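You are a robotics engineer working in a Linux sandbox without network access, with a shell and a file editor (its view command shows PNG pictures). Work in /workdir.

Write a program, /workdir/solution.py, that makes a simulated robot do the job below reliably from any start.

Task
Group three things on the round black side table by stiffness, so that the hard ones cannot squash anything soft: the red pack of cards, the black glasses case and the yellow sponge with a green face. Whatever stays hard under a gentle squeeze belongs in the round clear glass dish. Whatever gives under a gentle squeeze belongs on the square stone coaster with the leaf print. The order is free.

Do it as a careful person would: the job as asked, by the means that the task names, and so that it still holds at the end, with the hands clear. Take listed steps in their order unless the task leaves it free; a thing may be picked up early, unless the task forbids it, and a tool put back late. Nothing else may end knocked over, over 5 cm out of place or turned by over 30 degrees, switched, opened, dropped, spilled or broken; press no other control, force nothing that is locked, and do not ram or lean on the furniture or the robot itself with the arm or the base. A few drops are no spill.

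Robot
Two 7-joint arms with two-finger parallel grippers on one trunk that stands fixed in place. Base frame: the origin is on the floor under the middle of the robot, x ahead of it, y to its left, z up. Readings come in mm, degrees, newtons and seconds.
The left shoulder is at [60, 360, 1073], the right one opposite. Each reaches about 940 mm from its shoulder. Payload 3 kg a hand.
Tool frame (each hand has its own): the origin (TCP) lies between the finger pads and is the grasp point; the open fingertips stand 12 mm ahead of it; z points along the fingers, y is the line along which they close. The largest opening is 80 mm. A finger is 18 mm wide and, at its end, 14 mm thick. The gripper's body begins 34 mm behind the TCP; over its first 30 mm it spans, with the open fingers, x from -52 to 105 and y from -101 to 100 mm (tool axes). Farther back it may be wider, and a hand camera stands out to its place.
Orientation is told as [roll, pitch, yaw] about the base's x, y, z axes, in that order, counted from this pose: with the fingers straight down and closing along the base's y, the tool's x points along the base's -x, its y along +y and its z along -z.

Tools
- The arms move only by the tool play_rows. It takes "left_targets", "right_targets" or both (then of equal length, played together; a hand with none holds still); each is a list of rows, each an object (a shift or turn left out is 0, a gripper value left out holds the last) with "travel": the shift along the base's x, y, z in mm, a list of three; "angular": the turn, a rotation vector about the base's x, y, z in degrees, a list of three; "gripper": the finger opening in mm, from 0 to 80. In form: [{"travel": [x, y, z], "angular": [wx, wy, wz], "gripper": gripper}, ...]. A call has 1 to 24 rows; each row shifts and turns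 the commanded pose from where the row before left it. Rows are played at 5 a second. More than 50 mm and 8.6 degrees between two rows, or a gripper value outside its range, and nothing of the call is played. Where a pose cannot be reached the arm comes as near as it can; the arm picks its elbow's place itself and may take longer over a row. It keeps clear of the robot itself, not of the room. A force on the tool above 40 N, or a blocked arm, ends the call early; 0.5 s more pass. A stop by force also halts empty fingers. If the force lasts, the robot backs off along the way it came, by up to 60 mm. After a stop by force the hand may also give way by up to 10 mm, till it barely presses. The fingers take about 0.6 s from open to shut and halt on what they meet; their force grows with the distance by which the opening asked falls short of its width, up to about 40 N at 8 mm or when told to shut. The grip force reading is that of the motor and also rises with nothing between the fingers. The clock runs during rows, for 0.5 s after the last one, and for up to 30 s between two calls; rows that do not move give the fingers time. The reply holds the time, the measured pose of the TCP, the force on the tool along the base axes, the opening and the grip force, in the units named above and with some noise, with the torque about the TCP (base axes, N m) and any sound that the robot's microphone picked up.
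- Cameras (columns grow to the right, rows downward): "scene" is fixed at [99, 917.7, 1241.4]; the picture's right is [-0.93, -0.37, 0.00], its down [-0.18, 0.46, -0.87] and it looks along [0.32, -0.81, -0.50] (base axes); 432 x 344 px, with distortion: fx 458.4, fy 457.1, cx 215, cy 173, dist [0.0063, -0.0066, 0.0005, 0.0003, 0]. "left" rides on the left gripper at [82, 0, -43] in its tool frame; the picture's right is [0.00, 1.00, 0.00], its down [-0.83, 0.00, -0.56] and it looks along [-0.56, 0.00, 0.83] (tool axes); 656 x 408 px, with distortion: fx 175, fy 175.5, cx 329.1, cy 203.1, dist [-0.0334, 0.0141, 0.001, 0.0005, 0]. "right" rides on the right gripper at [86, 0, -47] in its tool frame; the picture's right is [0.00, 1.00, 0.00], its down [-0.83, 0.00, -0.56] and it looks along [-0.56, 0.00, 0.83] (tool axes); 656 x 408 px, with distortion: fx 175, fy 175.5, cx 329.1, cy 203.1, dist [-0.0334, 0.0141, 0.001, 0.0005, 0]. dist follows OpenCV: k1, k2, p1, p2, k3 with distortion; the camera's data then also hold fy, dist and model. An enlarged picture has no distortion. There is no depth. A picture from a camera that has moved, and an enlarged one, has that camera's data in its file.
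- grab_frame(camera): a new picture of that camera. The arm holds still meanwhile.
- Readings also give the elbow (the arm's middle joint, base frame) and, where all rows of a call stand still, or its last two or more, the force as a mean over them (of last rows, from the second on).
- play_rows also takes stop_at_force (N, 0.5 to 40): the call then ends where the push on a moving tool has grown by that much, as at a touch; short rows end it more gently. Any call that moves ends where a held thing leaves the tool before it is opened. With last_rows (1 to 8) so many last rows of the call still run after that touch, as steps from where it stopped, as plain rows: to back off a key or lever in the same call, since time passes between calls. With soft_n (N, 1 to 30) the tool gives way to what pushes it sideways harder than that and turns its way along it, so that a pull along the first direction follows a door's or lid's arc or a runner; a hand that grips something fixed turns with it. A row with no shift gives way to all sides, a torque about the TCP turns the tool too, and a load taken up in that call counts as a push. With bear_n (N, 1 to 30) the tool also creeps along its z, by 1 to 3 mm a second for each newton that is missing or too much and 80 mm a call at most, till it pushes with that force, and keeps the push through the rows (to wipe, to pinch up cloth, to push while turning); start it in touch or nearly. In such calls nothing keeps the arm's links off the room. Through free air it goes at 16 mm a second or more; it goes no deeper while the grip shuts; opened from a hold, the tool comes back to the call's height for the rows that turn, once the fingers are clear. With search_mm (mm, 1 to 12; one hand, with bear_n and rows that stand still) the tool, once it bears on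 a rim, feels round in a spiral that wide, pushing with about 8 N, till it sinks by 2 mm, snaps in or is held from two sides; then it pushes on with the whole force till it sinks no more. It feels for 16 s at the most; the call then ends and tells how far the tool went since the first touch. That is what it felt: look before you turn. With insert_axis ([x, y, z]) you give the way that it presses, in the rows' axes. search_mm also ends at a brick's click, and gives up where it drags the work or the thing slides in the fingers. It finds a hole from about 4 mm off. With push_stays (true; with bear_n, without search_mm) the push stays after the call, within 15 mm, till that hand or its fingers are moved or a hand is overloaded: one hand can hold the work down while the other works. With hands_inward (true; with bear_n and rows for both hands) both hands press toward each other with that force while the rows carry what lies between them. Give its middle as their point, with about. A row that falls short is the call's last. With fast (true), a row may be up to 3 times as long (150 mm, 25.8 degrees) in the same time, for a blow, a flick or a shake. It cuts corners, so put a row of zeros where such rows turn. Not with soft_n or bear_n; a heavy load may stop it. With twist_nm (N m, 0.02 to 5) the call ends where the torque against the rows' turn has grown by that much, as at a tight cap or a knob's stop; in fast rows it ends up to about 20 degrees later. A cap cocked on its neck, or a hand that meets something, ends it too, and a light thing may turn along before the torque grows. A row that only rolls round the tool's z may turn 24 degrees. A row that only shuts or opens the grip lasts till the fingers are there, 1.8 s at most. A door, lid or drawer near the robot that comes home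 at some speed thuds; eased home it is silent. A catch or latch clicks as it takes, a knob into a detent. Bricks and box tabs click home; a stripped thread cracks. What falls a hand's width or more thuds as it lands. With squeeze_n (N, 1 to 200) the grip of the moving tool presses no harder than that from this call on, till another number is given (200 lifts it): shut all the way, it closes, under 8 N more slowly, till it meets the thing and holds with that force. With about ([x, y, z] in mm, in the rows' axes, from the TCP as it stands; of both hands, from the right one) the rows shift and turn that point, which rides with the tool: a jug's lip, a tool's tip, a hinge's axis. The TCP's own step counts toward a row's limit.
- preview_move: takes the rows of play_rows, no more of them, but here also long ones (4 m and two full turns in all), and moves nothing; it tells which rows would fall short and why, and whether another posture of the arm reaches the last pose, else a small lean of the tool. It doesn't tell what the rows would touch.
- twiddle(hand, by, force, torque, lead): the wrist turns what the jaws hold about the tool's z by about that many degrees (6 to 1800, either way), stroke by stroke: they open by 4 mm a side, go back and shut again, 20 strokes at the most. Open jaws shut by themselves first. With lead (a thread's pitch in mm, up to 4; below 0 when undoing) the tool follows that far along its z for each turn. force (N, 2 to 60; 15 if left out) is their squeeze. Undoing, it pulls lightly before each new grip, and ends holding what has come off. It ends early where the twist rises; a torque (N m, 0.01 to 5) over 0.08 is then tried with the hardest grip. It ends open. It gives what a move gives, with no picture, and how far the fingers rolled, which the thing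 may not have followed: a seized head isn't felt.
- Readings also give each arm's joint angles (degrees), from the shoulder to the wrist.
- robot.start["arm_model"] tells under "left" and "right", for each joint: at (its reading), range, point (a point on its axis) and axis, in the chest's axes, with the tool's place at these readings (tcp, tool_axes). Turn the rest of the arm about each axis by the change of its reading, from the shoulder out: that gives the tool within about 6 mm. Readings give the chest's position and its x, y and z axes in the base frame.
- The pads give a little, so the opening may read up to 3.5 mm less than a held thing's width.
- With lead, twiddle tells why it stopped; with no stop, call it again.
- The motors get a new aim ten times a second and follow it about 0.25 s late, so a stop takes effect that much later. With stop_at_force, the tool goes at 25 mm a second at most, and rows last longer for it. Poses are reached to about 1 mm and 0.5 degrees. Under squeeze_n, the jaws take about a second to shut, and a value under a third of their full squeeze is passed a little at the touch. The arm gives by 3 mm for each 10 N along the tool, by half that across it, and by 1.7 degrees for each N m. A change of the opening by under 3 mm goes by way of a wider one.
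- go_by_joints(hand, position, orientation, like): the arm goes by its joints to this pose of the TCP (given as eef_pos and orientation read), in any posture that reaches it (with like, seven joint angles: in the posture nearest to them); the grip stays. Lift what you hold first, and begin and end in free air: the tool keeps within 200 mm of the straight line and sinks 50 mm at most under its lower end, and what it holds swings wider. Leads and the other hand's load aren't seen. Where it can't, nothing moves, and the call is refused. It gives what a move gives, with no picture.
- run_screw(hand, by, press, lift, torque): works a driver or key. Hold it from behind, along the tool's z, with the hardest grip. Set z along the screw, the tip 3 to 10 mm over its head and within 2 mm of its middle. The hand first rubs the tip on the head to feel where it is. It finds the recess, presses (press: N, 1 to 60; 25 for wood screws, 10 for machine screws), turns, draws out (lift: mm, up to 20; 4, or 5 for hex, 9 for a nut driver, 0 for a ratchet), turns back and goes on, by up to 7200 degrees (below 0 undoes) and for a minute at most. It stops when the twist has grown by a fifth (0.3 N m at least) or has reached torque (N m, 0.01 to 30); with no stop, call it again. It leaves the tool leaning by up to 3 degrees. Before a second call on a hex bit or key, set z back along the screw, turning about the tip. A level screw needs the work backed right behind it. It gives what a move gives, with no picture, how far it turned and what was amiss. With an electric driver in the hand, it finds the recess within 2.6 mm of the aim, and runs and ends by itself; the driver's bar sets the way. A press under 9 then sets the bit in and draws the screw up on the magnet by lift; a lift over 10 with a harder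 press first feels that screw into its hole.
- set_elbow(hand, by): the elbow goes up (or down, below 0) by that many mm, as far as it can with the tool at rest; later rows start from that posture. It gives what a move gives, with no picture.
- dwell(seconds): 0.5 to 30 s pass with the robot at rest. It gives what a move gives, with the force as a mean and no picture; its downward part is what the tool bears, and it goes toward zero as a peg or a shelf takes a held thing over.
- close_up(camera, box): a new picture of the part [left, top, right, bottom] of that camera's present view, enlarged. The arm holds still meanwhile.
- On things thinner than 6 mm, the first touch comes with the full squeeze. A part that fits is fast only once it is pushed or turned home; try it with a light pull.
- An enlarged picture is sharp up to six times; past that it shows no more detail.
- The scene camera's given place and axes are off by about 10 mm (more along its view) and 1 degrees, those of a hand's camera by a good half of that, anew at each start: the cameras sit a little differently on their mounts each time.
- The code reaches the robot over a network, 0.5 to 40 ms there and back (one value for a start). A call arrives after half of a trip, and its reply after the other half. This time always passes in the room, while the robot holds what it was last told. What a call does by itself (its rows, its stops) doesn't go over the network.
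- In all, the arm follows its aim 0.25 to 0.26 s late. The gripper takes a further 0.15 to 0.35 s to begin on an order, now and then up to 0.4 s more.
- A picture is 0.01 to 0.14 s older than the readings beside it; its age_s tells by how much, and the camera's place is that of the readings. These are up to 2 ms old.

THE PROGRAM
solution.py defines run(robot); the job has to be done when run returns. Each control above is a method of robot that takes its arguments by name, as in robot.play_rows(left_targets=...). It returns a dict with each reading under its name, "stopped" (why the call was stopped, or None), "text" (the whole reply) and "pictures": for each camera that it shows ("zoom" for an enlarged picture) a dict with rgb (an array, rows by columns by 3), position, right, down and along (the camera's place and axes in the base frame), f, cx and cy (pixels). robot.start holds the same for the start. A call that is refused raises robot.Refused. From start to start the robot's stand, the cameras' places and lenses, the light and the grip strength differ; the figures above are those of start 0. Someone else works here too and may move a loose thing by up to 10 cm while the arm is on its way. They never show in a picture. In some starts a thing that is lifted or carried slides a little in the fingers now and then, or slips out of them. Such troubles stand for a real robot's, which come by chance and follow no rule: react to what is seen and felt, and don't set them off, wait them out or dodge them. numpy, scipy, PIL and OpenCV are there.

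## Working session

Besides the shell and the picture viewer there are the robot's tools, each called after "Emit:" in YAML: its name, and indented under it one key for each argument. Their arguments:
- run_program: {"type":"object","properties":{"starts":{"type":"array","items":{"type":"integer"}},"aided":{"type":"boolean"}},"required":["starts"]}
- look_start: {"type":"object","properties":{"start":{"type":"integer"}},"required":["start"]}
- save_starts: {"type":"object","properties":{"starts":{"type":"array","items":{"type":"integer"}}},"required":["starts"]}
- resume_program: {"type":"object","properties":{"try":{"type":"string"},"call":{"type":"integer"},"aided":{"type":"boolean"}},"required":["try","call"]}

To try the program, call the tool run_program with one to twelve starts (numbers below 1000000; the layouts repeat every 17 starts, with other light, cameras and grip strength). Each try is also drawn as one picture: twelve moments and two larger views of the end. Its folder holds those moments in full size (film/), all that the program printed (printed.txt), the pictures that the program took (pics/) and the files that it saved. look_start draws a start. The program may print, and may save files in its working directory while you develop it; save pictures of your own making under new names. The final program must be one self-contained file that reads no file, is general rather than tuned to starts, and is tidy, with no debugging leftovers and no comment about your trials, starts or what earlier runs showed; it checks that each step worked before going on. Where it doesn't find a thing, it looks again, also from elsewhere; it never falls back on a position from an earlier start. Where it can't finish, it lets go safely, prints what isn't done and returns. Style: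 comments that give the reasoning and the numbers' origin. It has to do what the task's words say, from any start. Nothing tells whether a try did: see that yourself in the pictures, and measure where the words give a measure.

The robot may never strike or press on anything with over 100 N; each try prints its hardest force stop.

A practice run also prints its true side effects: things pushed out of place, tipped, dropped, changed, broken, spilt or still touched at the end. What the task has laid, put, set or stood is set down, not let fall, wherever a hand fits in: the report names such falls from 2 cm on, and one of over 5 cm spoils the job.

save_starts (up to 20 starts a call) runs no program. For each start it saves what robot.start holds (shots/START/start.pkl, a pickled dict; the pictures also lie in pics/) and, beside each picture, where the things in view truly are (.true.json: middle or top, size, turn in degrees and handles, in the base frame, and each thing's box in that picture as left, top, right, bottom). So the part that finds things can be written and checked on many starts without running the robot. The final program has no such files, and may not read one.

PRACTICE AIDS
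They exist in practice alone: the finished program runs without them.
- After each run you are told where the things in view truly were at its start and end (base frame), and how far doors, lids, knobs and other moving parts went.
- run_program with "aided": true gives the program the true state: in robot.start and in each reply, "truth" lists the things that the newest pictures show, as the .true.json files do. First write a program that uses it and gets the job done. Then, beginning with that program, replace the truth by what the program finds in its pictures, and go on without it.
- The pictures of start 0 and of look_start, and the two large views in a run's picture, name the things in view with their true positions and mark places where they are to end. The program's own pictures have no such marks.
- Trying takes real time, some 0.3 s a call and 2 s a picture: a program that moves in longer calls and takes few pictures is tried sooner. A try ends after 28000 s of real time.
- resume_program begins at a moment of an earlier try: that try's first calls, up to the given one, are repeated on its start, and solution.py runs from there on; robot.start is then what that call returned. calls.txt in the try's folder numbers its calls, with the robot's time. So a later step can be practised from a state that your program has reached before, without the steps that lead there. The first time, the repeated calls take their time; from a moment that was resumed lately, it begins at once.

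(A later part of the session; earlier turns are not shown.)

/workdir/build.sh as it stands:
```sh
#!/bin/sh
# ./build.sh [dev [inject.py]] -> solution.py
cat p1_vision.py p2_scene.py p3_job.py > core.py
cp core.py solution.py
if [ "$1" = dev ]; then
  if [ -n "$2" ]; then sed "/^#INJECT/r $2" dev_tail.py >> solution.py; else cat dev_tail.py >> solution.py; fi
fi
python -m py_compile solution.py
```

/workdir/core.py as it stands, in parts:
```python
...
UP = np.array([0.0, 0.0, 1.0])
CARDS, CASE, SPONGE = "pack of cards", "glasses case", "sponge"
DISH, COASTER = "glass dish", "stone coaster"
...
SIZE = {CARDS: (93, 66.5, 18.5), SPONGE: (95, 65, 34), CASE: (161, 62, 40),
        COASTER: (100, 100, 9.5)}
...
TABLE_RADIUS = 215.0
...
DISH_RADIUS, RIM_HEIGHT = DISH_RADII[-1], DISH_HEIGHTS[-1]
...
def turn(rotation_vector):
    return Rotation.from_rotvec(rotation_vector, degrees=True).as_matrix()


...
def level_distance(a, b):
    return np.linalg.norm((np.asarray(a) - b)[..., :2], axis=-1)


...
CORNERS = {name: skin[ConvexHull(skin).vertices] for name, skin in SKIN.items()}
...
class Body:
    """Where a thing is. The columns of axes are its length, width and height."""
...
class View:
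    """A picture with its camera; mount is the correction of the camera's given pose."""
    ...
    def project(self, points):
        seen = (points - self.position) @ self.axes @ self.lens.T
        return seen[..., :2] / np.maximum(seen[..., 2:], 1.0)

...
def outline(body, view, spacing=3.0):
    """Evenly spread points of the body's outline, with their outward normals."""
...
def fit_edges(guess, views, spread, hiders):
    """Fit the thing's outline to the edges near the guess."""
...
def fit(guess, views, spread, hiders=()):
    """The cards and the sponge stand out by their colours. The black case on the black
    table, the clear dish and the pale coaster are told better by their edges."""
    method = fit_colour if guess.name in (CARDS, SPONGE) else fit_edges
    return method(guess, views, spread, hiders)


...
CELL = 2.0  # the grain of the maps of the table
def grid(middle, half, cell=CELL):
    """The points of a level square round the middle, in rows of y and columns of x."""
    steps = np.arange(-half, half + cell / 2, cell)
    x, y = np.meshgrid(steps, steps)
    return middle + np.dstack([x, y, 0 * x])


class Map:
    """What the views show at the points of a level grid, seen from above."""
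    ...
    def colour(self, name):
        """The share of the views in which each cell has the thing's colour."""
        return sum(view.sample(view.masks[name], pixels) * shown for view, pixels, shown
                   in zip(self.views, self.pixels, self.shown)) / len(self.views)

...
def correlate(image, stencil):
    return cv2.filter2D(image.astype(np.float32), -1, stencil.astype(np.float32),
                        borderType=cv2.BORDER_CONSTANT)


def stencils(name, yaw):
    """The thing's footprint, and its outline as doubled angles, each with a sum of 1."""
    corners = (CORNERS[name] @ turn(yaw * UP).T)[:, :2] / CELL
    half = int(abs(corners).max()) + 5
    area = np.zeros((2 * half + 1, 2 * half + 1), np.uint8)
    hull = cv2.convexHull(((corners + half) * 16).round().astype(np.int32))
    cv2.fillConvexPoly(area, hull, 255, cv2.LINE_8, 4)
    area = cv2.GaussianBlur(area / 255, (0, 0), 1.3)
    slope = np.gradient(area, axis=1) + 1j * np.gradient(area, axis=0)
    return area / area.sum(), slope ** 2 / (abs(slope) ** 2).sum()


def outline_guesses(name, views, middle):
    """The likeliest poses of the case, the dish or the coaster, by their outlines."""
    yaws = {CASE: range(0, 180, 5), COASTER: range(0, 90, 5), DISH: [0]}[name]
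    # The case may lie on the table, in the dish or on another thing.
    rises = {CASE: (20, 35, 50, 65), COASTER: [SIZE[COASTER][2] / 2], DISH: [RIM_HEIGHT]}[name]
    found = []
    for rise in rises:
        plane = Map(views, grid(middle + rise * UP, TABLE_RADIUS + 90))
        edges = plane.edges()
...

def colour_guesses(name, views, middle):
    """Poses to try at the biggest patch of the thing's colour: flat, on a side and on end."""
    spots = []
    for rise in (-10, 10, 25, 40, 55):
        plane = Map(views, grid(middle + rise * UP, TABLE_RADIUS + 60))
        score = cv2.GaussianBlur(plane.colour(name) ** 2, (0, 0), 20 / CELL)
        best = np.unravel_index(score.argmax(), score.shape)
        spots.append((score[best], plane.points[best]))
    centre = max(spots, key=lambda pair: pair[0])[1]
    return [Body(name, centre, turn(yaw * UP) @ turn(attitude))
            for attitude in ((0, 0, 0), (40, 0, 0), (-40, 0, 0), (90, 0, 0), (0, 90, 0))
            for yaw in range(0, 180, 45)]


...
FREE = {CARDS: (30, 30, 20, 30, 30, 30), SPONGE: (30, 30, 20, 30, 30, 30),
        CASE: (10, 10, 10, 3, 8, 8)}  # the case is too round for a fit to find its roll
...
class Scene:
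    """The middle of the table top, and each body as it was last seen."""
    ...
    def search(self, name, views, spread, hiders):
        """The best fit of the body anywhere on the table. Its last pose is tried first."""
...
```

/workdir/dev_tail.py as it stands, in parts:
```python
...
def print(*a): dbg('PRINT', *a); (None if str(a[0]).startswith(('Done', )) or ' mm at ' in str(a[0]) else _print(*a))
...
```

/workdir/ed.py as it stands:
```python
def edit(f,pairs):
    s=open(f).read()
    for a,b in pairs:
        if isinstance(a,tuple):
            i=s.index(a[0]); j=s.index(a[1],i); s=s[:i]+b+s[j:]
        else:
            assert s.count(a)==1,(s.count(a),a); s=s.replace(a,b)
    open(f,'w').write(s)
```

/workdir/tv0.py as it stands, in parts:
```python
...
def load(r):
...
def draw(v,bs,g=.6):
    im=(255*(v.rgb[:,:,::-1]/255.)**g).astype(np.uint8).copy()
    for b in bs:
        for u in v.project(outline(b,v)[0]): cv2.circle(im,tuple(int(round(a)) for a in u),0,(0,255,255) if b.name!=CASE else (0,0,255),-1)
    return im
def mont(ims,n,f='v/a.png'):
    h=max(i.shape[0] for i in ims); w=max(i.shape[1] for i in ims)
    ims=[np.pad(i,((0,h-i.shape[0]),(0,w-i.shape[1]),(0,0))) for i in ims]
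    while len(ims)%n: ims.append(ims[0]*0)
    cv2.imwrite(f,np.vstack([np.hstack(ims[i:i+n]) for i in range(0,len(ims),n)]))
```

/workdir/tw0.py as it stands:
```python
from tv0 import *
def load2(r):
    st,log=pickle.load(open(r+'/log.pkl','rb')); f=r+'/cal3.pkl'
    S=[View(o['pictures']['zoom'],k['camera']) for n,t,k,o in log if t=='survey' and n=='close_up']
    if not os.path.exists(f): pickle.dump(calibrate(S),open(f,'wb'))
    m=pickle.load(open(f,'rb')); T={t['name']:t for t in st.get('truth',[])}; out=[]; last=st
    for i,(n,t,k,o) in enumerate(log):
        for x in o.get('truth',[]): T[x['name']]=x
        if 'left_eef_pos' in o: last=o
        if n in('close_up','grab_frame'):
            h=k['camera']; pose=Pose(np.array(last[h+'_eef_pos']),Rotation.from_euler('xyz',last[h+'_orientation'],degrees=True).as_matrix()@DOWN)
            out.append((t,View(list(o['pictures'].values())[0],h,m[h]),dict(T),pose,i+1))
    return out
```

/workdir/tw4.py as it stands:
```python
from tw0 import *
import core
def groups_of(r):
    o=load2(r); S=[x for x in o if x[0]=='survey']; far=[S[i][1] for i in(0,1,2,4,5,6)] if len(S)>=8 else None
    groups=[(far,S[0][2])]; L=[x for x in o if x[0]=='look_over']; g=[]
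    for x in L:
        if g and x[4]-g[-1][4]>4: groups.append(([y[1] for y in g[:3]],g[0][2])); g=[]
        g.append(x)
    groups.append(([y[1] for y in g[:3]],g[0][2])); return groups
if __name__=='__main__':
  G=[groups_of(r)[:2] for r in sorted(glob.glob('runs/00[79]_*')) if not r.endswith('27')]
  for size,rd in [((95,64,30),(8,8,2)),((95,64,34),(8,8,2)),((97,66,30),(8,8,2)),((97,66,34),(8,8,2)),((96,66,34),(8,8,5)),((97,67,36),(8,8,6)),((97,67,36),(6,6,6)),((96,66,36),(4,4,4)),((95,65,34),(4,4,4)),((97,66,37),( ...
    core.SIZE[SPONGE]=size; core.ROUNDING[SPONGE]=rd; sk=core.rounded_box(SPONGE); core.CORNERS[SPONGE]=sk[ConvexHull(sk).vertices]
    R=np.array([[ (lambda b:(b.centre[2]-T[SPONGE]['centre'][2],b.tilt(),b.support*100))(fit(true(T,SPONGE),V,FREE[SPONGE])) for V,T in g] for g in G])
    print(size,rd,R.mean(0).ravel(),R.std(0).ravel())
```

```bash
cd /workdir && export OMP_NUM_THREADS=1 && cat > tx0.py <<'E'
from tw4 import *
# tx0.py RUN:GROUP ... : crops round the true case in a group's views
def crop(v,c,half=115,out=330):
    u=v.project(np.array(c,float)); s=half*v.lens[0,0]/np.linalg.norm(np.array(c)-v.position)
    M=np.array([[out/2/s,0,out/2-u[0]*out/2/s],[0,out/2/s,out/2-u[1]*out/2/s]])
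    return M
if __name__=='__main__':
    ims=[]
    for a in sys.argv[1:]:
        r,g=a.split(':'); V,T=groups_of('runs/'+r)[int(g)]
        for v in V[:3]:
            im=cv2.warpAffine(draw(v,[],.5),crop(v,T[CASE]['centre']),(330,330),flags=cv2.INTER_CUBIC); cv2.putText(im,f"{a} t{T[CASE]['tilt']}",(3,14),0,.5,(0,255,255)); ims.append(im)
    mont(ims,3)
E
python tx0.py 017_start53:-1 017_start55:-1 017_start51:-1 017_start40:-1
```

```text
(no output)
```

View /workdir/v/a.png

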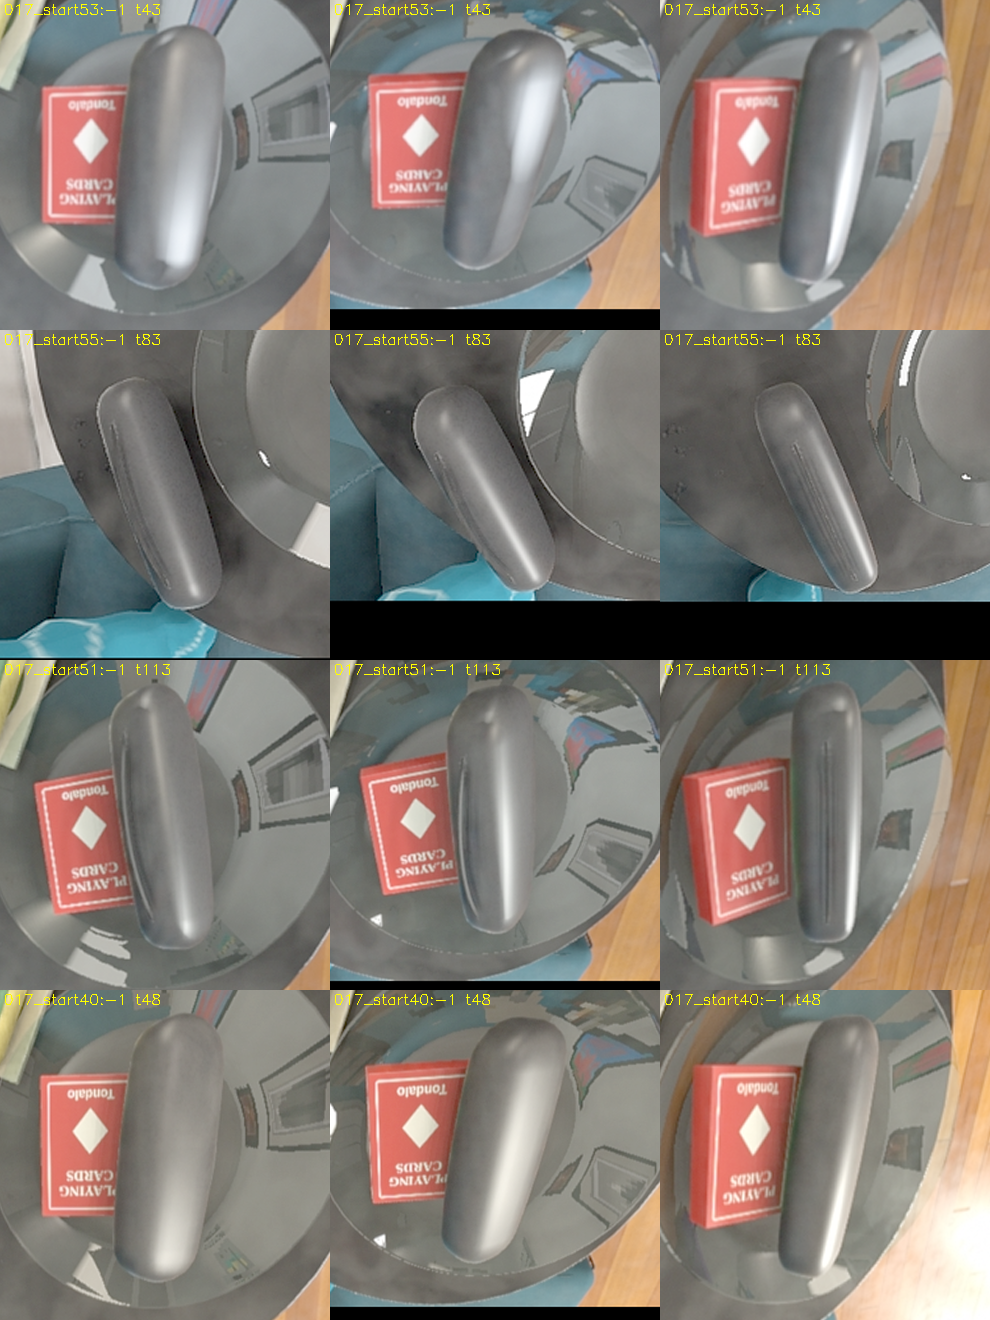

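```bash
cd /workdir && export OMP_NUM_THREADS=1 && cat > ty0.py <<'E'
from tw4 import *
# cache of distinct look-over groups: ds.pkl = [(run, index, [(rgb,lens,position,axes)], truth)]
def unpack(d):
    V=[]
    for rgb,lens,p,a in d:
        v=View(dict(rgb=rgb,f=lens[0,0],fy=lens[1,1],cx=lens[0,2],cy=lens[1,2],position=p,right=a[:,0],down=a[:,1],along=a[:,2]),'left'); V.append(v)
    return V
if __name__=='__main__':
    D=pickle.load(open('ds.pkl','rb')) if os.path.exists('ds.pkl') else []
    have={d[0] for d in D}
    for r in sorted(glob.glob('runs/*')):
        if r<'runs/007' or r in have or not os.path.exists(r+'/log.pkl'): continue
        try: G=groups_of(r)
        except Exception as e: print(r,'skip',str(e)[:50]); continue
        if G[0][0] is None: continue
        last=None
        for i,(V,T) in enumerate(G):
            if not all(n in T for n in (CASE,CARDS,SPONGE,DISH,COASTER)): continue
            key=np.r_[T[CASE]['centre'],T[CASE]['tilt'] or 0,T[CARDS]['centre'],T[CARDS]['tilt'] or 0]
            if last is not None and abs(key-last).max()<4: continue
            last=key
            D.append((r,i,[(v.rgb,v.lens,v.position,v.axes) for v in V],T))
    pickle.dump(D,open('ds.pkl','wb')); print(len(D))
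    print([(d[0][5:],d[1],d[3][CASE]['tilt']) for d in D if (d[3][CASE]['tilt'] or 0)>20])
E
time python ty0.py; ls -la ds.pkl; df -h . | tail -1
```

```text
runs/011_start29 skip need at least one array to stack
194
[('009_start17', 3, 32), ('009_start23', 5, 35), ('009_start25', 4, 36), ('009_start25', 5, 33), ('010_start29', 3, 180), ('010_start29', 4, 165), ('010_start29', 5, 179), ('015_start29', 0, 165), ('015_start29', 1, 165), ('015_start29', 2, 165), ('015_start29', 4, 179), ('015_start29', 5, 165), ('015_start29', 6, 179), ('015_start29', 7, 175), ('016_start40', 6, 36), ('016_start41', 7, 159), ('016_start41', 9, 179), ('016_start42', 4, 22), ('016_start43', 15, 30), ('016_start44', 7, 26), ('016_start45', 5, 23), ('017_start40', 5, 48), ('017_start45', 6, 31), ('017_start45', 8, 31), ('017_start45', 9, 30), ('017_start45', 10, 34), ('017_start45', 12, 33), ('017_start49', 5, 69), ('017_start49', 6, 106), ('017_start49', 8, 87), ('017_start49', 9, 88), ('017_start50', 9, 27), ('017_start51', 5, 90), ('017_start51', 6, 113), ('017_start52', 3, 46), ('017_start52', 4, 24), ('017_start53', 3, 43), ('017_start55', 3, 83), ('017_start56', 5, 40)]
-rw-r--r-- 1 agent agent 584299403 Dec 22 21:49 ds.pkl
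/dev/vda        252G  5.0G   77G   7% /
real	0m31.959s
user	0m28.916s
sys	0m3.421s
```

```bash
cd /workdir && export OMP_NUM_THREADS=1 && cat > ty1.py <<'E'
from ty0 import *
from tx0 import crop
import core
D=pickle.load(open('ds.pkl','rb'))
def tr(T,roll):
    t=T[CASE]; return Body(CASE,np.array(t['centre'],float),turn(t['yaw']*UP)@turn([roll,0,0]))
R=[d for d in D if 38<(d[3][CASE]['tilt'] or 0)<140]
F=[d for d in D if (d[3][CASE]['tilt'] or 0)<20 and d[1]>0][::12]
if __name__=='__main__':
    print(len(R),len(F))
    VR=[(unpack(d[2]),d[3],d[0]) for d in R+F]
    ims=[]
    for V,T,r in VR[:len(R)]:
        t=T[CASE]['tilt']
        out=[]
        for s in (1,-1):
            b=fit_edges(tr(T,s*t),V,(10,10,10,15,8,8),[]); out.append((b.support,s,b))
        sup,s,b=max(out,key=lambda x:x[0])
        print(r[5:],t,s,'sup %.2f %.2f'%(out[0][0],out[1][0]),b.centre-T[CASE]['centre'],'roll %.0f'%np.degrees(np.arctan2(b.axes[2,1],b.axes[2,2])))
        if len(ims)<12 and r[-2:] in('53','55','51','40') and t!=90:
            for v in V[:3]:
                M=crop(v,T[CASE]['centre']); im=cv2.warpAffine(draw(v,[],.5),M,(330,330),flags=cv2.INTER_CUBIC)
                for u in v.project(outline(b,v,5)[0])@M[:,:2].T+M[:,2]: cv2.circle(im,tuple(int(round(a)) for a in u),0,(0,0,255),-1)
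                ims.append(im)
    mont(ims,3)
E
time python ty1.py
```

```text
11 9
017_start40 48 1 sup 0.93 0.61 [ 1.4  0.9 -1.2] roll 38
017_start49 69 -1 sup 0.74 0.93 [ 0.1  0.2 -0.8] roll -74
017_start49 106 -1 sup 0.72 0.97 [-0.4  0.4 -0.1] roll -113
017_start49 87 1 sup 0.85 0.83 [-0.8  0.8 -2.2] roll 86
017_start49 88 1 sup 0.87 0.87 [-0.7  0.6 -0.1] roll 87
017_start51 90 1 sup 0.89 0.89 [1.8 0.5 0.4] roll 86
017_start51 113 -1 sup 0.63 0.88 [ 0.4  0.7 -0.1] roll -120
017_start52 46 1 sup 0.94 0.69 [-1.5 -0.1  0.3] roll 37
017_start53 43 1 sup 0.89 0.60 [ 0.2  0.7 -0.4] roll 33
017_start55 83 -1 sup 0.93 0.94 [ 1.3 -0.3 -0.1] roll -96
017_start56 40 1 sup 0.88 0.68 [ 1.5  1.8 -0.8] roll 29
real	0m2.043s
user	0m1.244s
sys	0m0.801s
```

View /workdir/v/a.png

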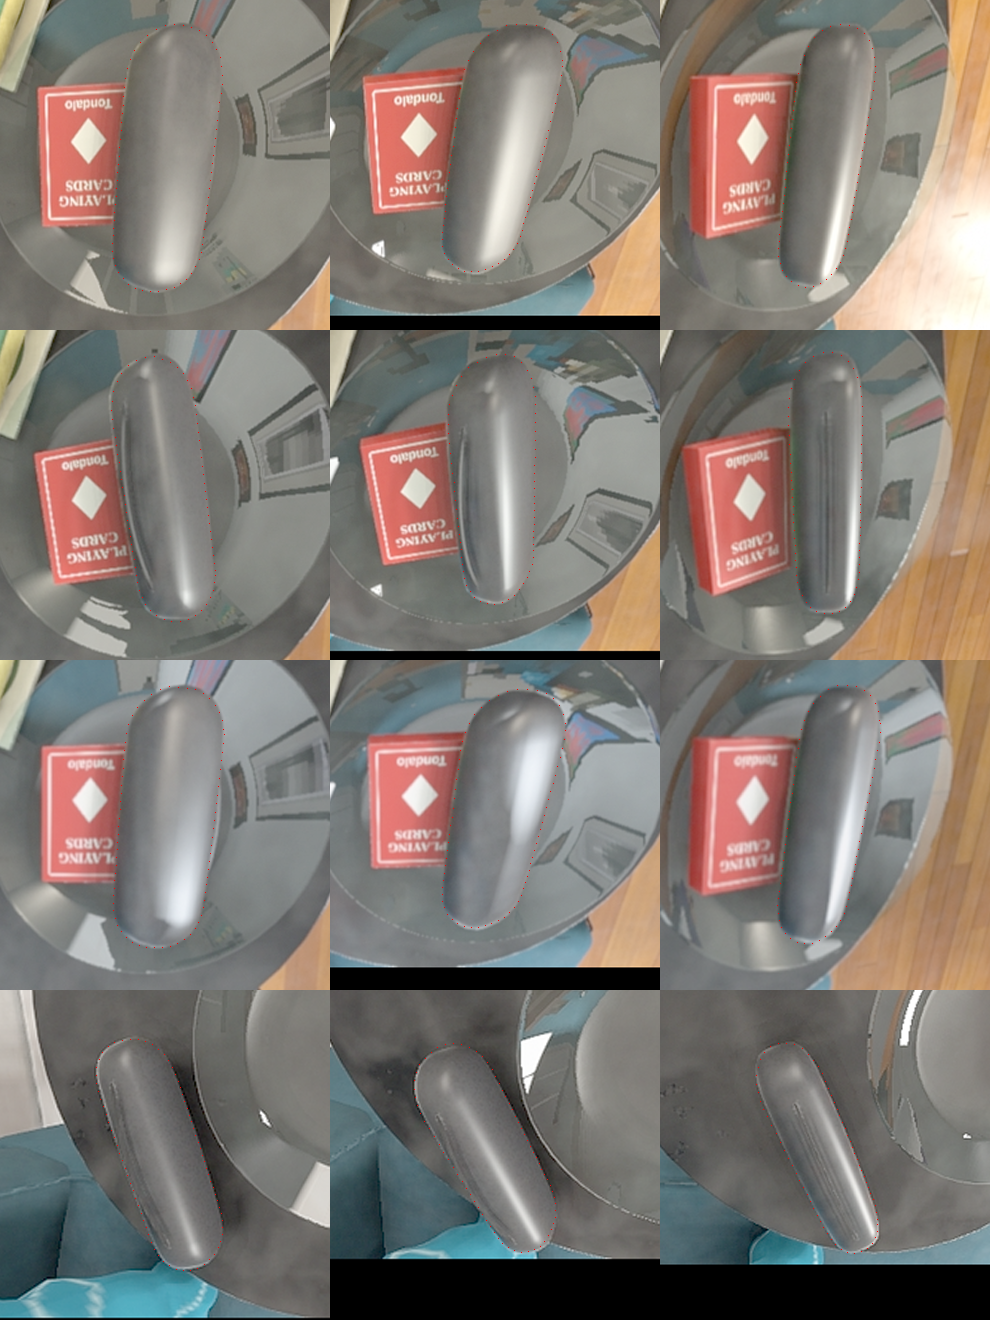

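```bash
cd /workdir && export OMP_NUM_THREADS=1 && cp p1_vision.py v/p1_old.py && cp p2_scene.py v/p2_old.py && cp p3_job.py v/p3_old.py && python - <<'E'
from ed import edit
edit('p1_vision.py',[
(('def stencils(name, yaw):','    half = int(abs(corners)'),'''def stencils(name, axes):
    """The thing's footprint, and its outline as doubled angles, each with a sum of 1."""
    corners = (CORNERS[name] @ axes.T)[:, :2] / CELL
'''),
(('def outline_guesses(','def colour_guesses('),'''def outline_matches(name, views, middle, rises, yaws, roll=0):
    """The poses at these heights over the table, with these yaws and this roll, whose outlines
    best match the edges: the best one first, and no two alike."""
    found = []
    for rise in rises:
        plane = Map(views, grid(middle + rise * UP, TABLE_RADIUS + 90))
        edges = plane.edges()
        cards, sponge, coaster = (plane.colour(other) for other in (CARDS, SPONGE, COASTER))
        for yaw in yaws:
            axes = turn(yaw * UP) @ turn([roll, 0, 0])
            area, border = stencils(name, axes)
            score = correlate(edges.real, border.real) + correlate(edges.imag, border.imag)
            if name == CASE:  # it is dark all over, but for a streak of glare
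                score -= correlate(cards + sponge + 0.5 * coaster, area)
            elif name == COASTER:  # it is pale, where the sponge doesn't cover it
                score += correlate(coaster + 0.5 * sponge, area)
            score[level_distance(plane.points, middle) > TABLE_RADIUS] = -np.inf
            best = np.unravel_index(score.argmax(), score.shape)
            found.append((score[best], Body(name, plane.points[best], axes)))
    matches = []
    for _, body in sorted(found, key=lambda pair: -pair[0]):
        if all(np.linalg.norm(body.centre - other.centre) > 10
               or abs(body.axes[:, 0] @ other.axes[:, 0]) < 0.98 for other in matches):
            matches.append(body)
    return matches


def outline_guesses(name, views, middle):
    """Poses to try for the dish, the coaster or the case."""
    if name == DISH:
        return outline_matches(name, views, middle, [RIM_HEIGHT], [0])
    if name == COASTER:
        return outline_matches(name, views, middle, [SIZE[name][2] / 2], range(0, 90, 5))[:1]
    # The case may lie on the table, in the dish or on another thing, and it rolls:
    # from above it is then narrower, whichever way it has rolled.
    return [replace(body, axes=body.axes @ turn([more, 0, 0]) @ turn([0, pitch, 0]))
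            for roll, mores in ((0, (0,)), (45, (0, 90)), (90, (0,)))
            for body in outline_matches(name, views, middle, (20, 35, 50, 65),
                                        range(0, 180, 5), roll)[:4]
            for more in mores for pitch in (0, 15, -15)]


'''),
])
E
./build.sh && cat > ty2.py <<'E'
from ty0 import *
import core
D=pickle.load(open('ds.pkl','rb'))
def roll_of(b): return np.degrees(np.arccos(abs(b.axes[2,2])))
def test(sel,show=True):
    bad=0;S=[]
    for r,i,d,T in sel:
        V=unpack(d); sc=Scene.__new__(Scene); sc.middle=np.array(T[DISH]['centre'],float)*[1,1,0]+[29,-58,535]; sc.bodies={}; sc.missing=[]
        t0=time.process_time(); b=sc.search(CASE,V,FREE[CASE],[]); dt=time.process_time()-t0
        e=b.centre-T[CASE]['centre']; t=T[CASE]['tilt'] or 0; t=min(t,180-t); er=roll_of(b)-t
        ok=np.linalg.norm(e[:2])<5 and abs(e[2])<6 and abs(er)<20; bad+=not ok; S.append((b.support,*e,er))
        if show or not ok: print('ok ' if ok else 'BAD',r[5:],i,len(V),'tilt',T[CASE]['tilt'],'err',e,'%.0f'%er,'sup %.2f'%b.support,'%.1fs'%dt,flush=True)
    S=np.array(S); print('bad',bad,'of',len(sel),'sup min %.2f mean %.2f'%(S[:,0].min(),S[:,0].mean()),'std',S[:,1:].std(0))
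if __name__=='__main__':
    if sys.argv[1]=='r': test([d for d in D if 20<(d[3][CASE]['tilt'] or 0)<170])
    else: test([d for d in D if not 20<(d[3][CASE]['tilt'] or 0)<170][int(sys.argv[1])::int(sys.argv[2])],False)
E
time python ty2.py r
```

```text
BAD 009_start17 3 3 tilt 32 err [ 3.  -0.2 -2. ] 56 sup 0.70 6.6s
ok  009_start23 5 3 tilt 35 err [ 0.1 -0.  -0.9] -10 sup 0.88 6.6s
ok  009_start25 4 3 tilt 36 err [-1.7 -1.3  1.8] 4 sup 0.84 6.6s
ok  009_start25 5 3 tilt 33 err [0.  0.7 1.4] 10 sup 0.91 6.9s
ok  010_start29 4 3 tilt 165 err [0.2 0.5 3.8] -12 sup 0.85 6.5s
ok  015_start29 0 6 tilt 165 err [-0.6 -0.4  5.5] -12 sup 0.82 9.0s
ok  015_start29 1 3 tilt 165 err [-0.  -0.5  4.9] -13 sup 0.78 6.7s
ok  015_start29 2 3 tilt 165 err [-0.1 -0.4  5. ] -13 sup 0.80 6.8s
ok  015_start29 5 3 tilt 165 err [-0.9 -0.2  2.2] 4 sup 0.94 6.7s
ok  016_start40 6 3 tilt 36 err [ 1.   0.7 -1.1] 7 sup 0.94 6.2s
ok  016_start41 7 3 tilt 159 err [0.8 0.7 2. ] 16 sup 0.76 6.6s
BAD 016_start42 4 3 tilt 22 err [ 1.8 -1.7  2.5] 26 sup 0.86 7.0s
ok  016_start43 15 3 tilt 30 err [ 1.5 -0.4 -3.3] 13 sup 0.74 7.1s
ok  016_start44 7 3 tilt 26 err [ 1.3 -1.1  1.6] 12 sup 0.83 7.3s
ok  016_start45 5 3 tilt 23 err [ 0.1  2.4 -0.9] -17 sup 0.83 6.6s
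ok  017_start40 5 3 tilt 48 err [ 1.3  1.2 -1.4] -8 sup 0.91 6.3s
ok  017_start45 6 3 tilt 31 err [-0.1  1.  -1. ] -11 sup 0.83 6.4s
ok  017_start45 8 3 tilt 31 err [ 0.9  2.7 -3.4] 10 sup 0.82 6.6s
BAD 017_start45 9 3 tilt 30 err [6.2 3.2 1.9] 16 sup 0.62 6.6s
BAD 017_start45 10 3 tilt 34 err [ 4.9  0.9 -7.1] 11 sup 0.69 6.4s
ok  017_start45 12 3 tilt 33 err [ 1.7  3.7 -4.4] 9 sup 0.74 6.3s
ok  017_start49 5 3 tilt 69 err [ 1.  -0.9 -2.7] 18 sup 0.91 7.3s
ok  017_start49 6 3 tilt 106 err [-0.4  0.4 -0.2] -6 sup 0.97 7.4s
ok  017_start49 8 3 tilt 87 err [ 0.3  0.8 -2.5] -3 sup 0.76 7.7s
ok  017_start49 9 3 tilt 88 err [ 1.6 -2.2 -1.2] 1 sup 0.76 7.3s
ok  017_start50 9 3 tilt 27 err [ 2.1  0.3 -0.6] -3 sup 0.82 6.8s
ok  017_start51 5 3 tilt 90 err [ 4.6 -1.5 -1.5] -2 sup 0.73 6.8s
ok  017_start51 6 3 tilt 113 err [-0.2  2.9 -4.4] -2 sup 0.79 6.7s
ok  017_start52 3 3 tilt 46 err [-1.4 -0.2  0.8] -7 sup 0.93 6.5s
BAD 017_start52 4 3 tilt 24 err [ 0.   0.9 -0.7] -23 sup 0.82 6.6s
ok  017_start53 3 3 tilt 43 err [1.4 0.  1.2] -3 sup 0.86 6.6s
ok  017_start55 3 3 tilt 83 err [ 1.   0.  -1.9] 7 sup 0.85 7.0s
ok  017_start56 5 3 tilt 40 err [1.6 1.5 0.9] -4 sup 0.76 6.8s
bad 5 of 33 sup min 0.62 mean 0.82 std [ 1.7  1.4  2.8 14.8]
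real	3m47.284s
user	3m46.326s
sys	0m0.335s
```

```bash
cd /workdir && export OMP_NUM_THREADS=1 && cat > ty3.py <<'E'
from ty0 import *
import core
D=pickle.load(open('ds.pkl','rb'))
sel=[d for d in D if 20<(d[3][CASE]['tilt'] or 0)<170]+[d for d in D if not 20<(d[3][CASE]['tilt'] or 0)<170 and d[1]>0][::4]
k=int(sys.argv[1]); out={}
for r,i,d,T in sel[k::2]:
    V=unpack(d); mid=np.array(T[DISH]['centre'],float)*[1,1,0]+[29,-58,535]
    F=[fit(g,V,FREE[CASE]) for g in outline_guesses(CASE,V,mid)]
    out[r,i]=max(F,key=lambda b:b.support)
pickle.dump(out,open(f'st1_{k}.pkl','wb'))
E
(python ty3.py 0 & python ty3.py 1; wait) && cat > ty4.py <<'E'
from ty0 import *
D={(d[0],d[1]):d for d in pickle.load(open('ds.pkl','rb'))}
S={**pickle.load(open('st1_0.pkl','rb')),**pickle.load(open('st1_1.pkl','rb'))}
X=[(k,unpack(D[k][2]),D[k][3],b) for k,b in S.items()]
def roll_of(b): return np.degrees(np.arccos(abs(b.axes[2,2])))
def best(G,V,sp): return max((fit(g,V,sp) for g in G),key=lambda b:b.support)
def sweep(b,V,rolls,sp): return best([replace(b,axes=b.axes@turn([r,0,0])) for r in rolls],V,sp)
M={'stage1':lambda b,V:b,
 'sweep15 s3':lambda b,V:sweep(b,V,range(-75,91,15),(10,10,10,3,8,8)),
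 'sweep15 s10':lambda b,V:sweep(b,V,range(-75,91,15),(10,10,10,10,8,8)),
 'sweep30 s15':lambda b,V:sweep(b,V,range(-60,91,30),(10,10,10,15,8,8)),
 'sweep15x2 s10':lambda b,V:sweep(sweep(b,V,range(-75,91,15),(10,10,10,10,8,8)),V,(-15,0,15),(10,10,10,10,8,8)),
}
for n,f in M.items():
    R=[]
    for k,V,T,b in X:
        c=f(b,V); t=T[CASE]['tilt'] or 0; t=min(t,180-t); R.append((t,c.support,*(c.centre-T[CASE]['centre']),roll_of(c)-t))
    R=np.array(R)
    for m in (R[:,0]>20,R[:,0]<=20):
        r=R[m]; print(n,len(r),'sup mean %.2f min %.2f'%(r[:,1].mean(),r[:,1].min()),'rms',np.sqrt((r[:,2:]**2).mean(0)),'max',abs(r[:,2:]).max(0))
E
python ty4.py
```

```text
stage1 28 sup mean 0.79 min 0.62 rms [ 2.3  1.9  3.7 18.1] max [ 6.2  4.4 11.5 56.3]
stage1 34 sup mean 0.87 min 0.78 rms [ 1.3  1.   3.  12.4] max [ 3.2  2.6  8.7 29.8]
sweep15 s3 28 sup mean 0.86 min 0.68 rms [1.1 1.4 2.7 9.2] max [ 2.8  3.3  8.5 28.3]
sweep15 s3 34 sup mean 0.90 min 0.80 rms [0.8 0.8 1.8 5.2] max [ 2.7  2.1  5.  13.9]
sweep15 s10 28 sup mean 0.87 min 0.73 rms [1.3 1.3 2.  7.8] max [ 4.7  2.6  6.1 16.3]
sweep15 s10 34 sup mean 0.91 min 0.80 rms [1.4 0.8 2.8 5.9] max [ 3.9  2.   8.4 20.7]
sweep30 s15 28 sup mean 0.86 min 0.68 rms [1.3 1.4 2.3 7.1] max [ 4.7  3.2  6.  11.5]
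sweep30 s15 34 sup mean 0.91 min 0.85 rms [1.  0.8 1.9 5.5] max [ 3.2  2.   6.8 15.7]
sweep15x2 s10 28 sup mean 0.87 min 0.73 rms [1.3 1.3 1.7 7.3] max [ 4.7  2.5  4.1 11.2]
sweep15x2 s10 34 sup mean 0.90 min 0.81 rms [1.4 0.8 2.5 4.5] max [ 3.8  2.   7.6 10.7]
```

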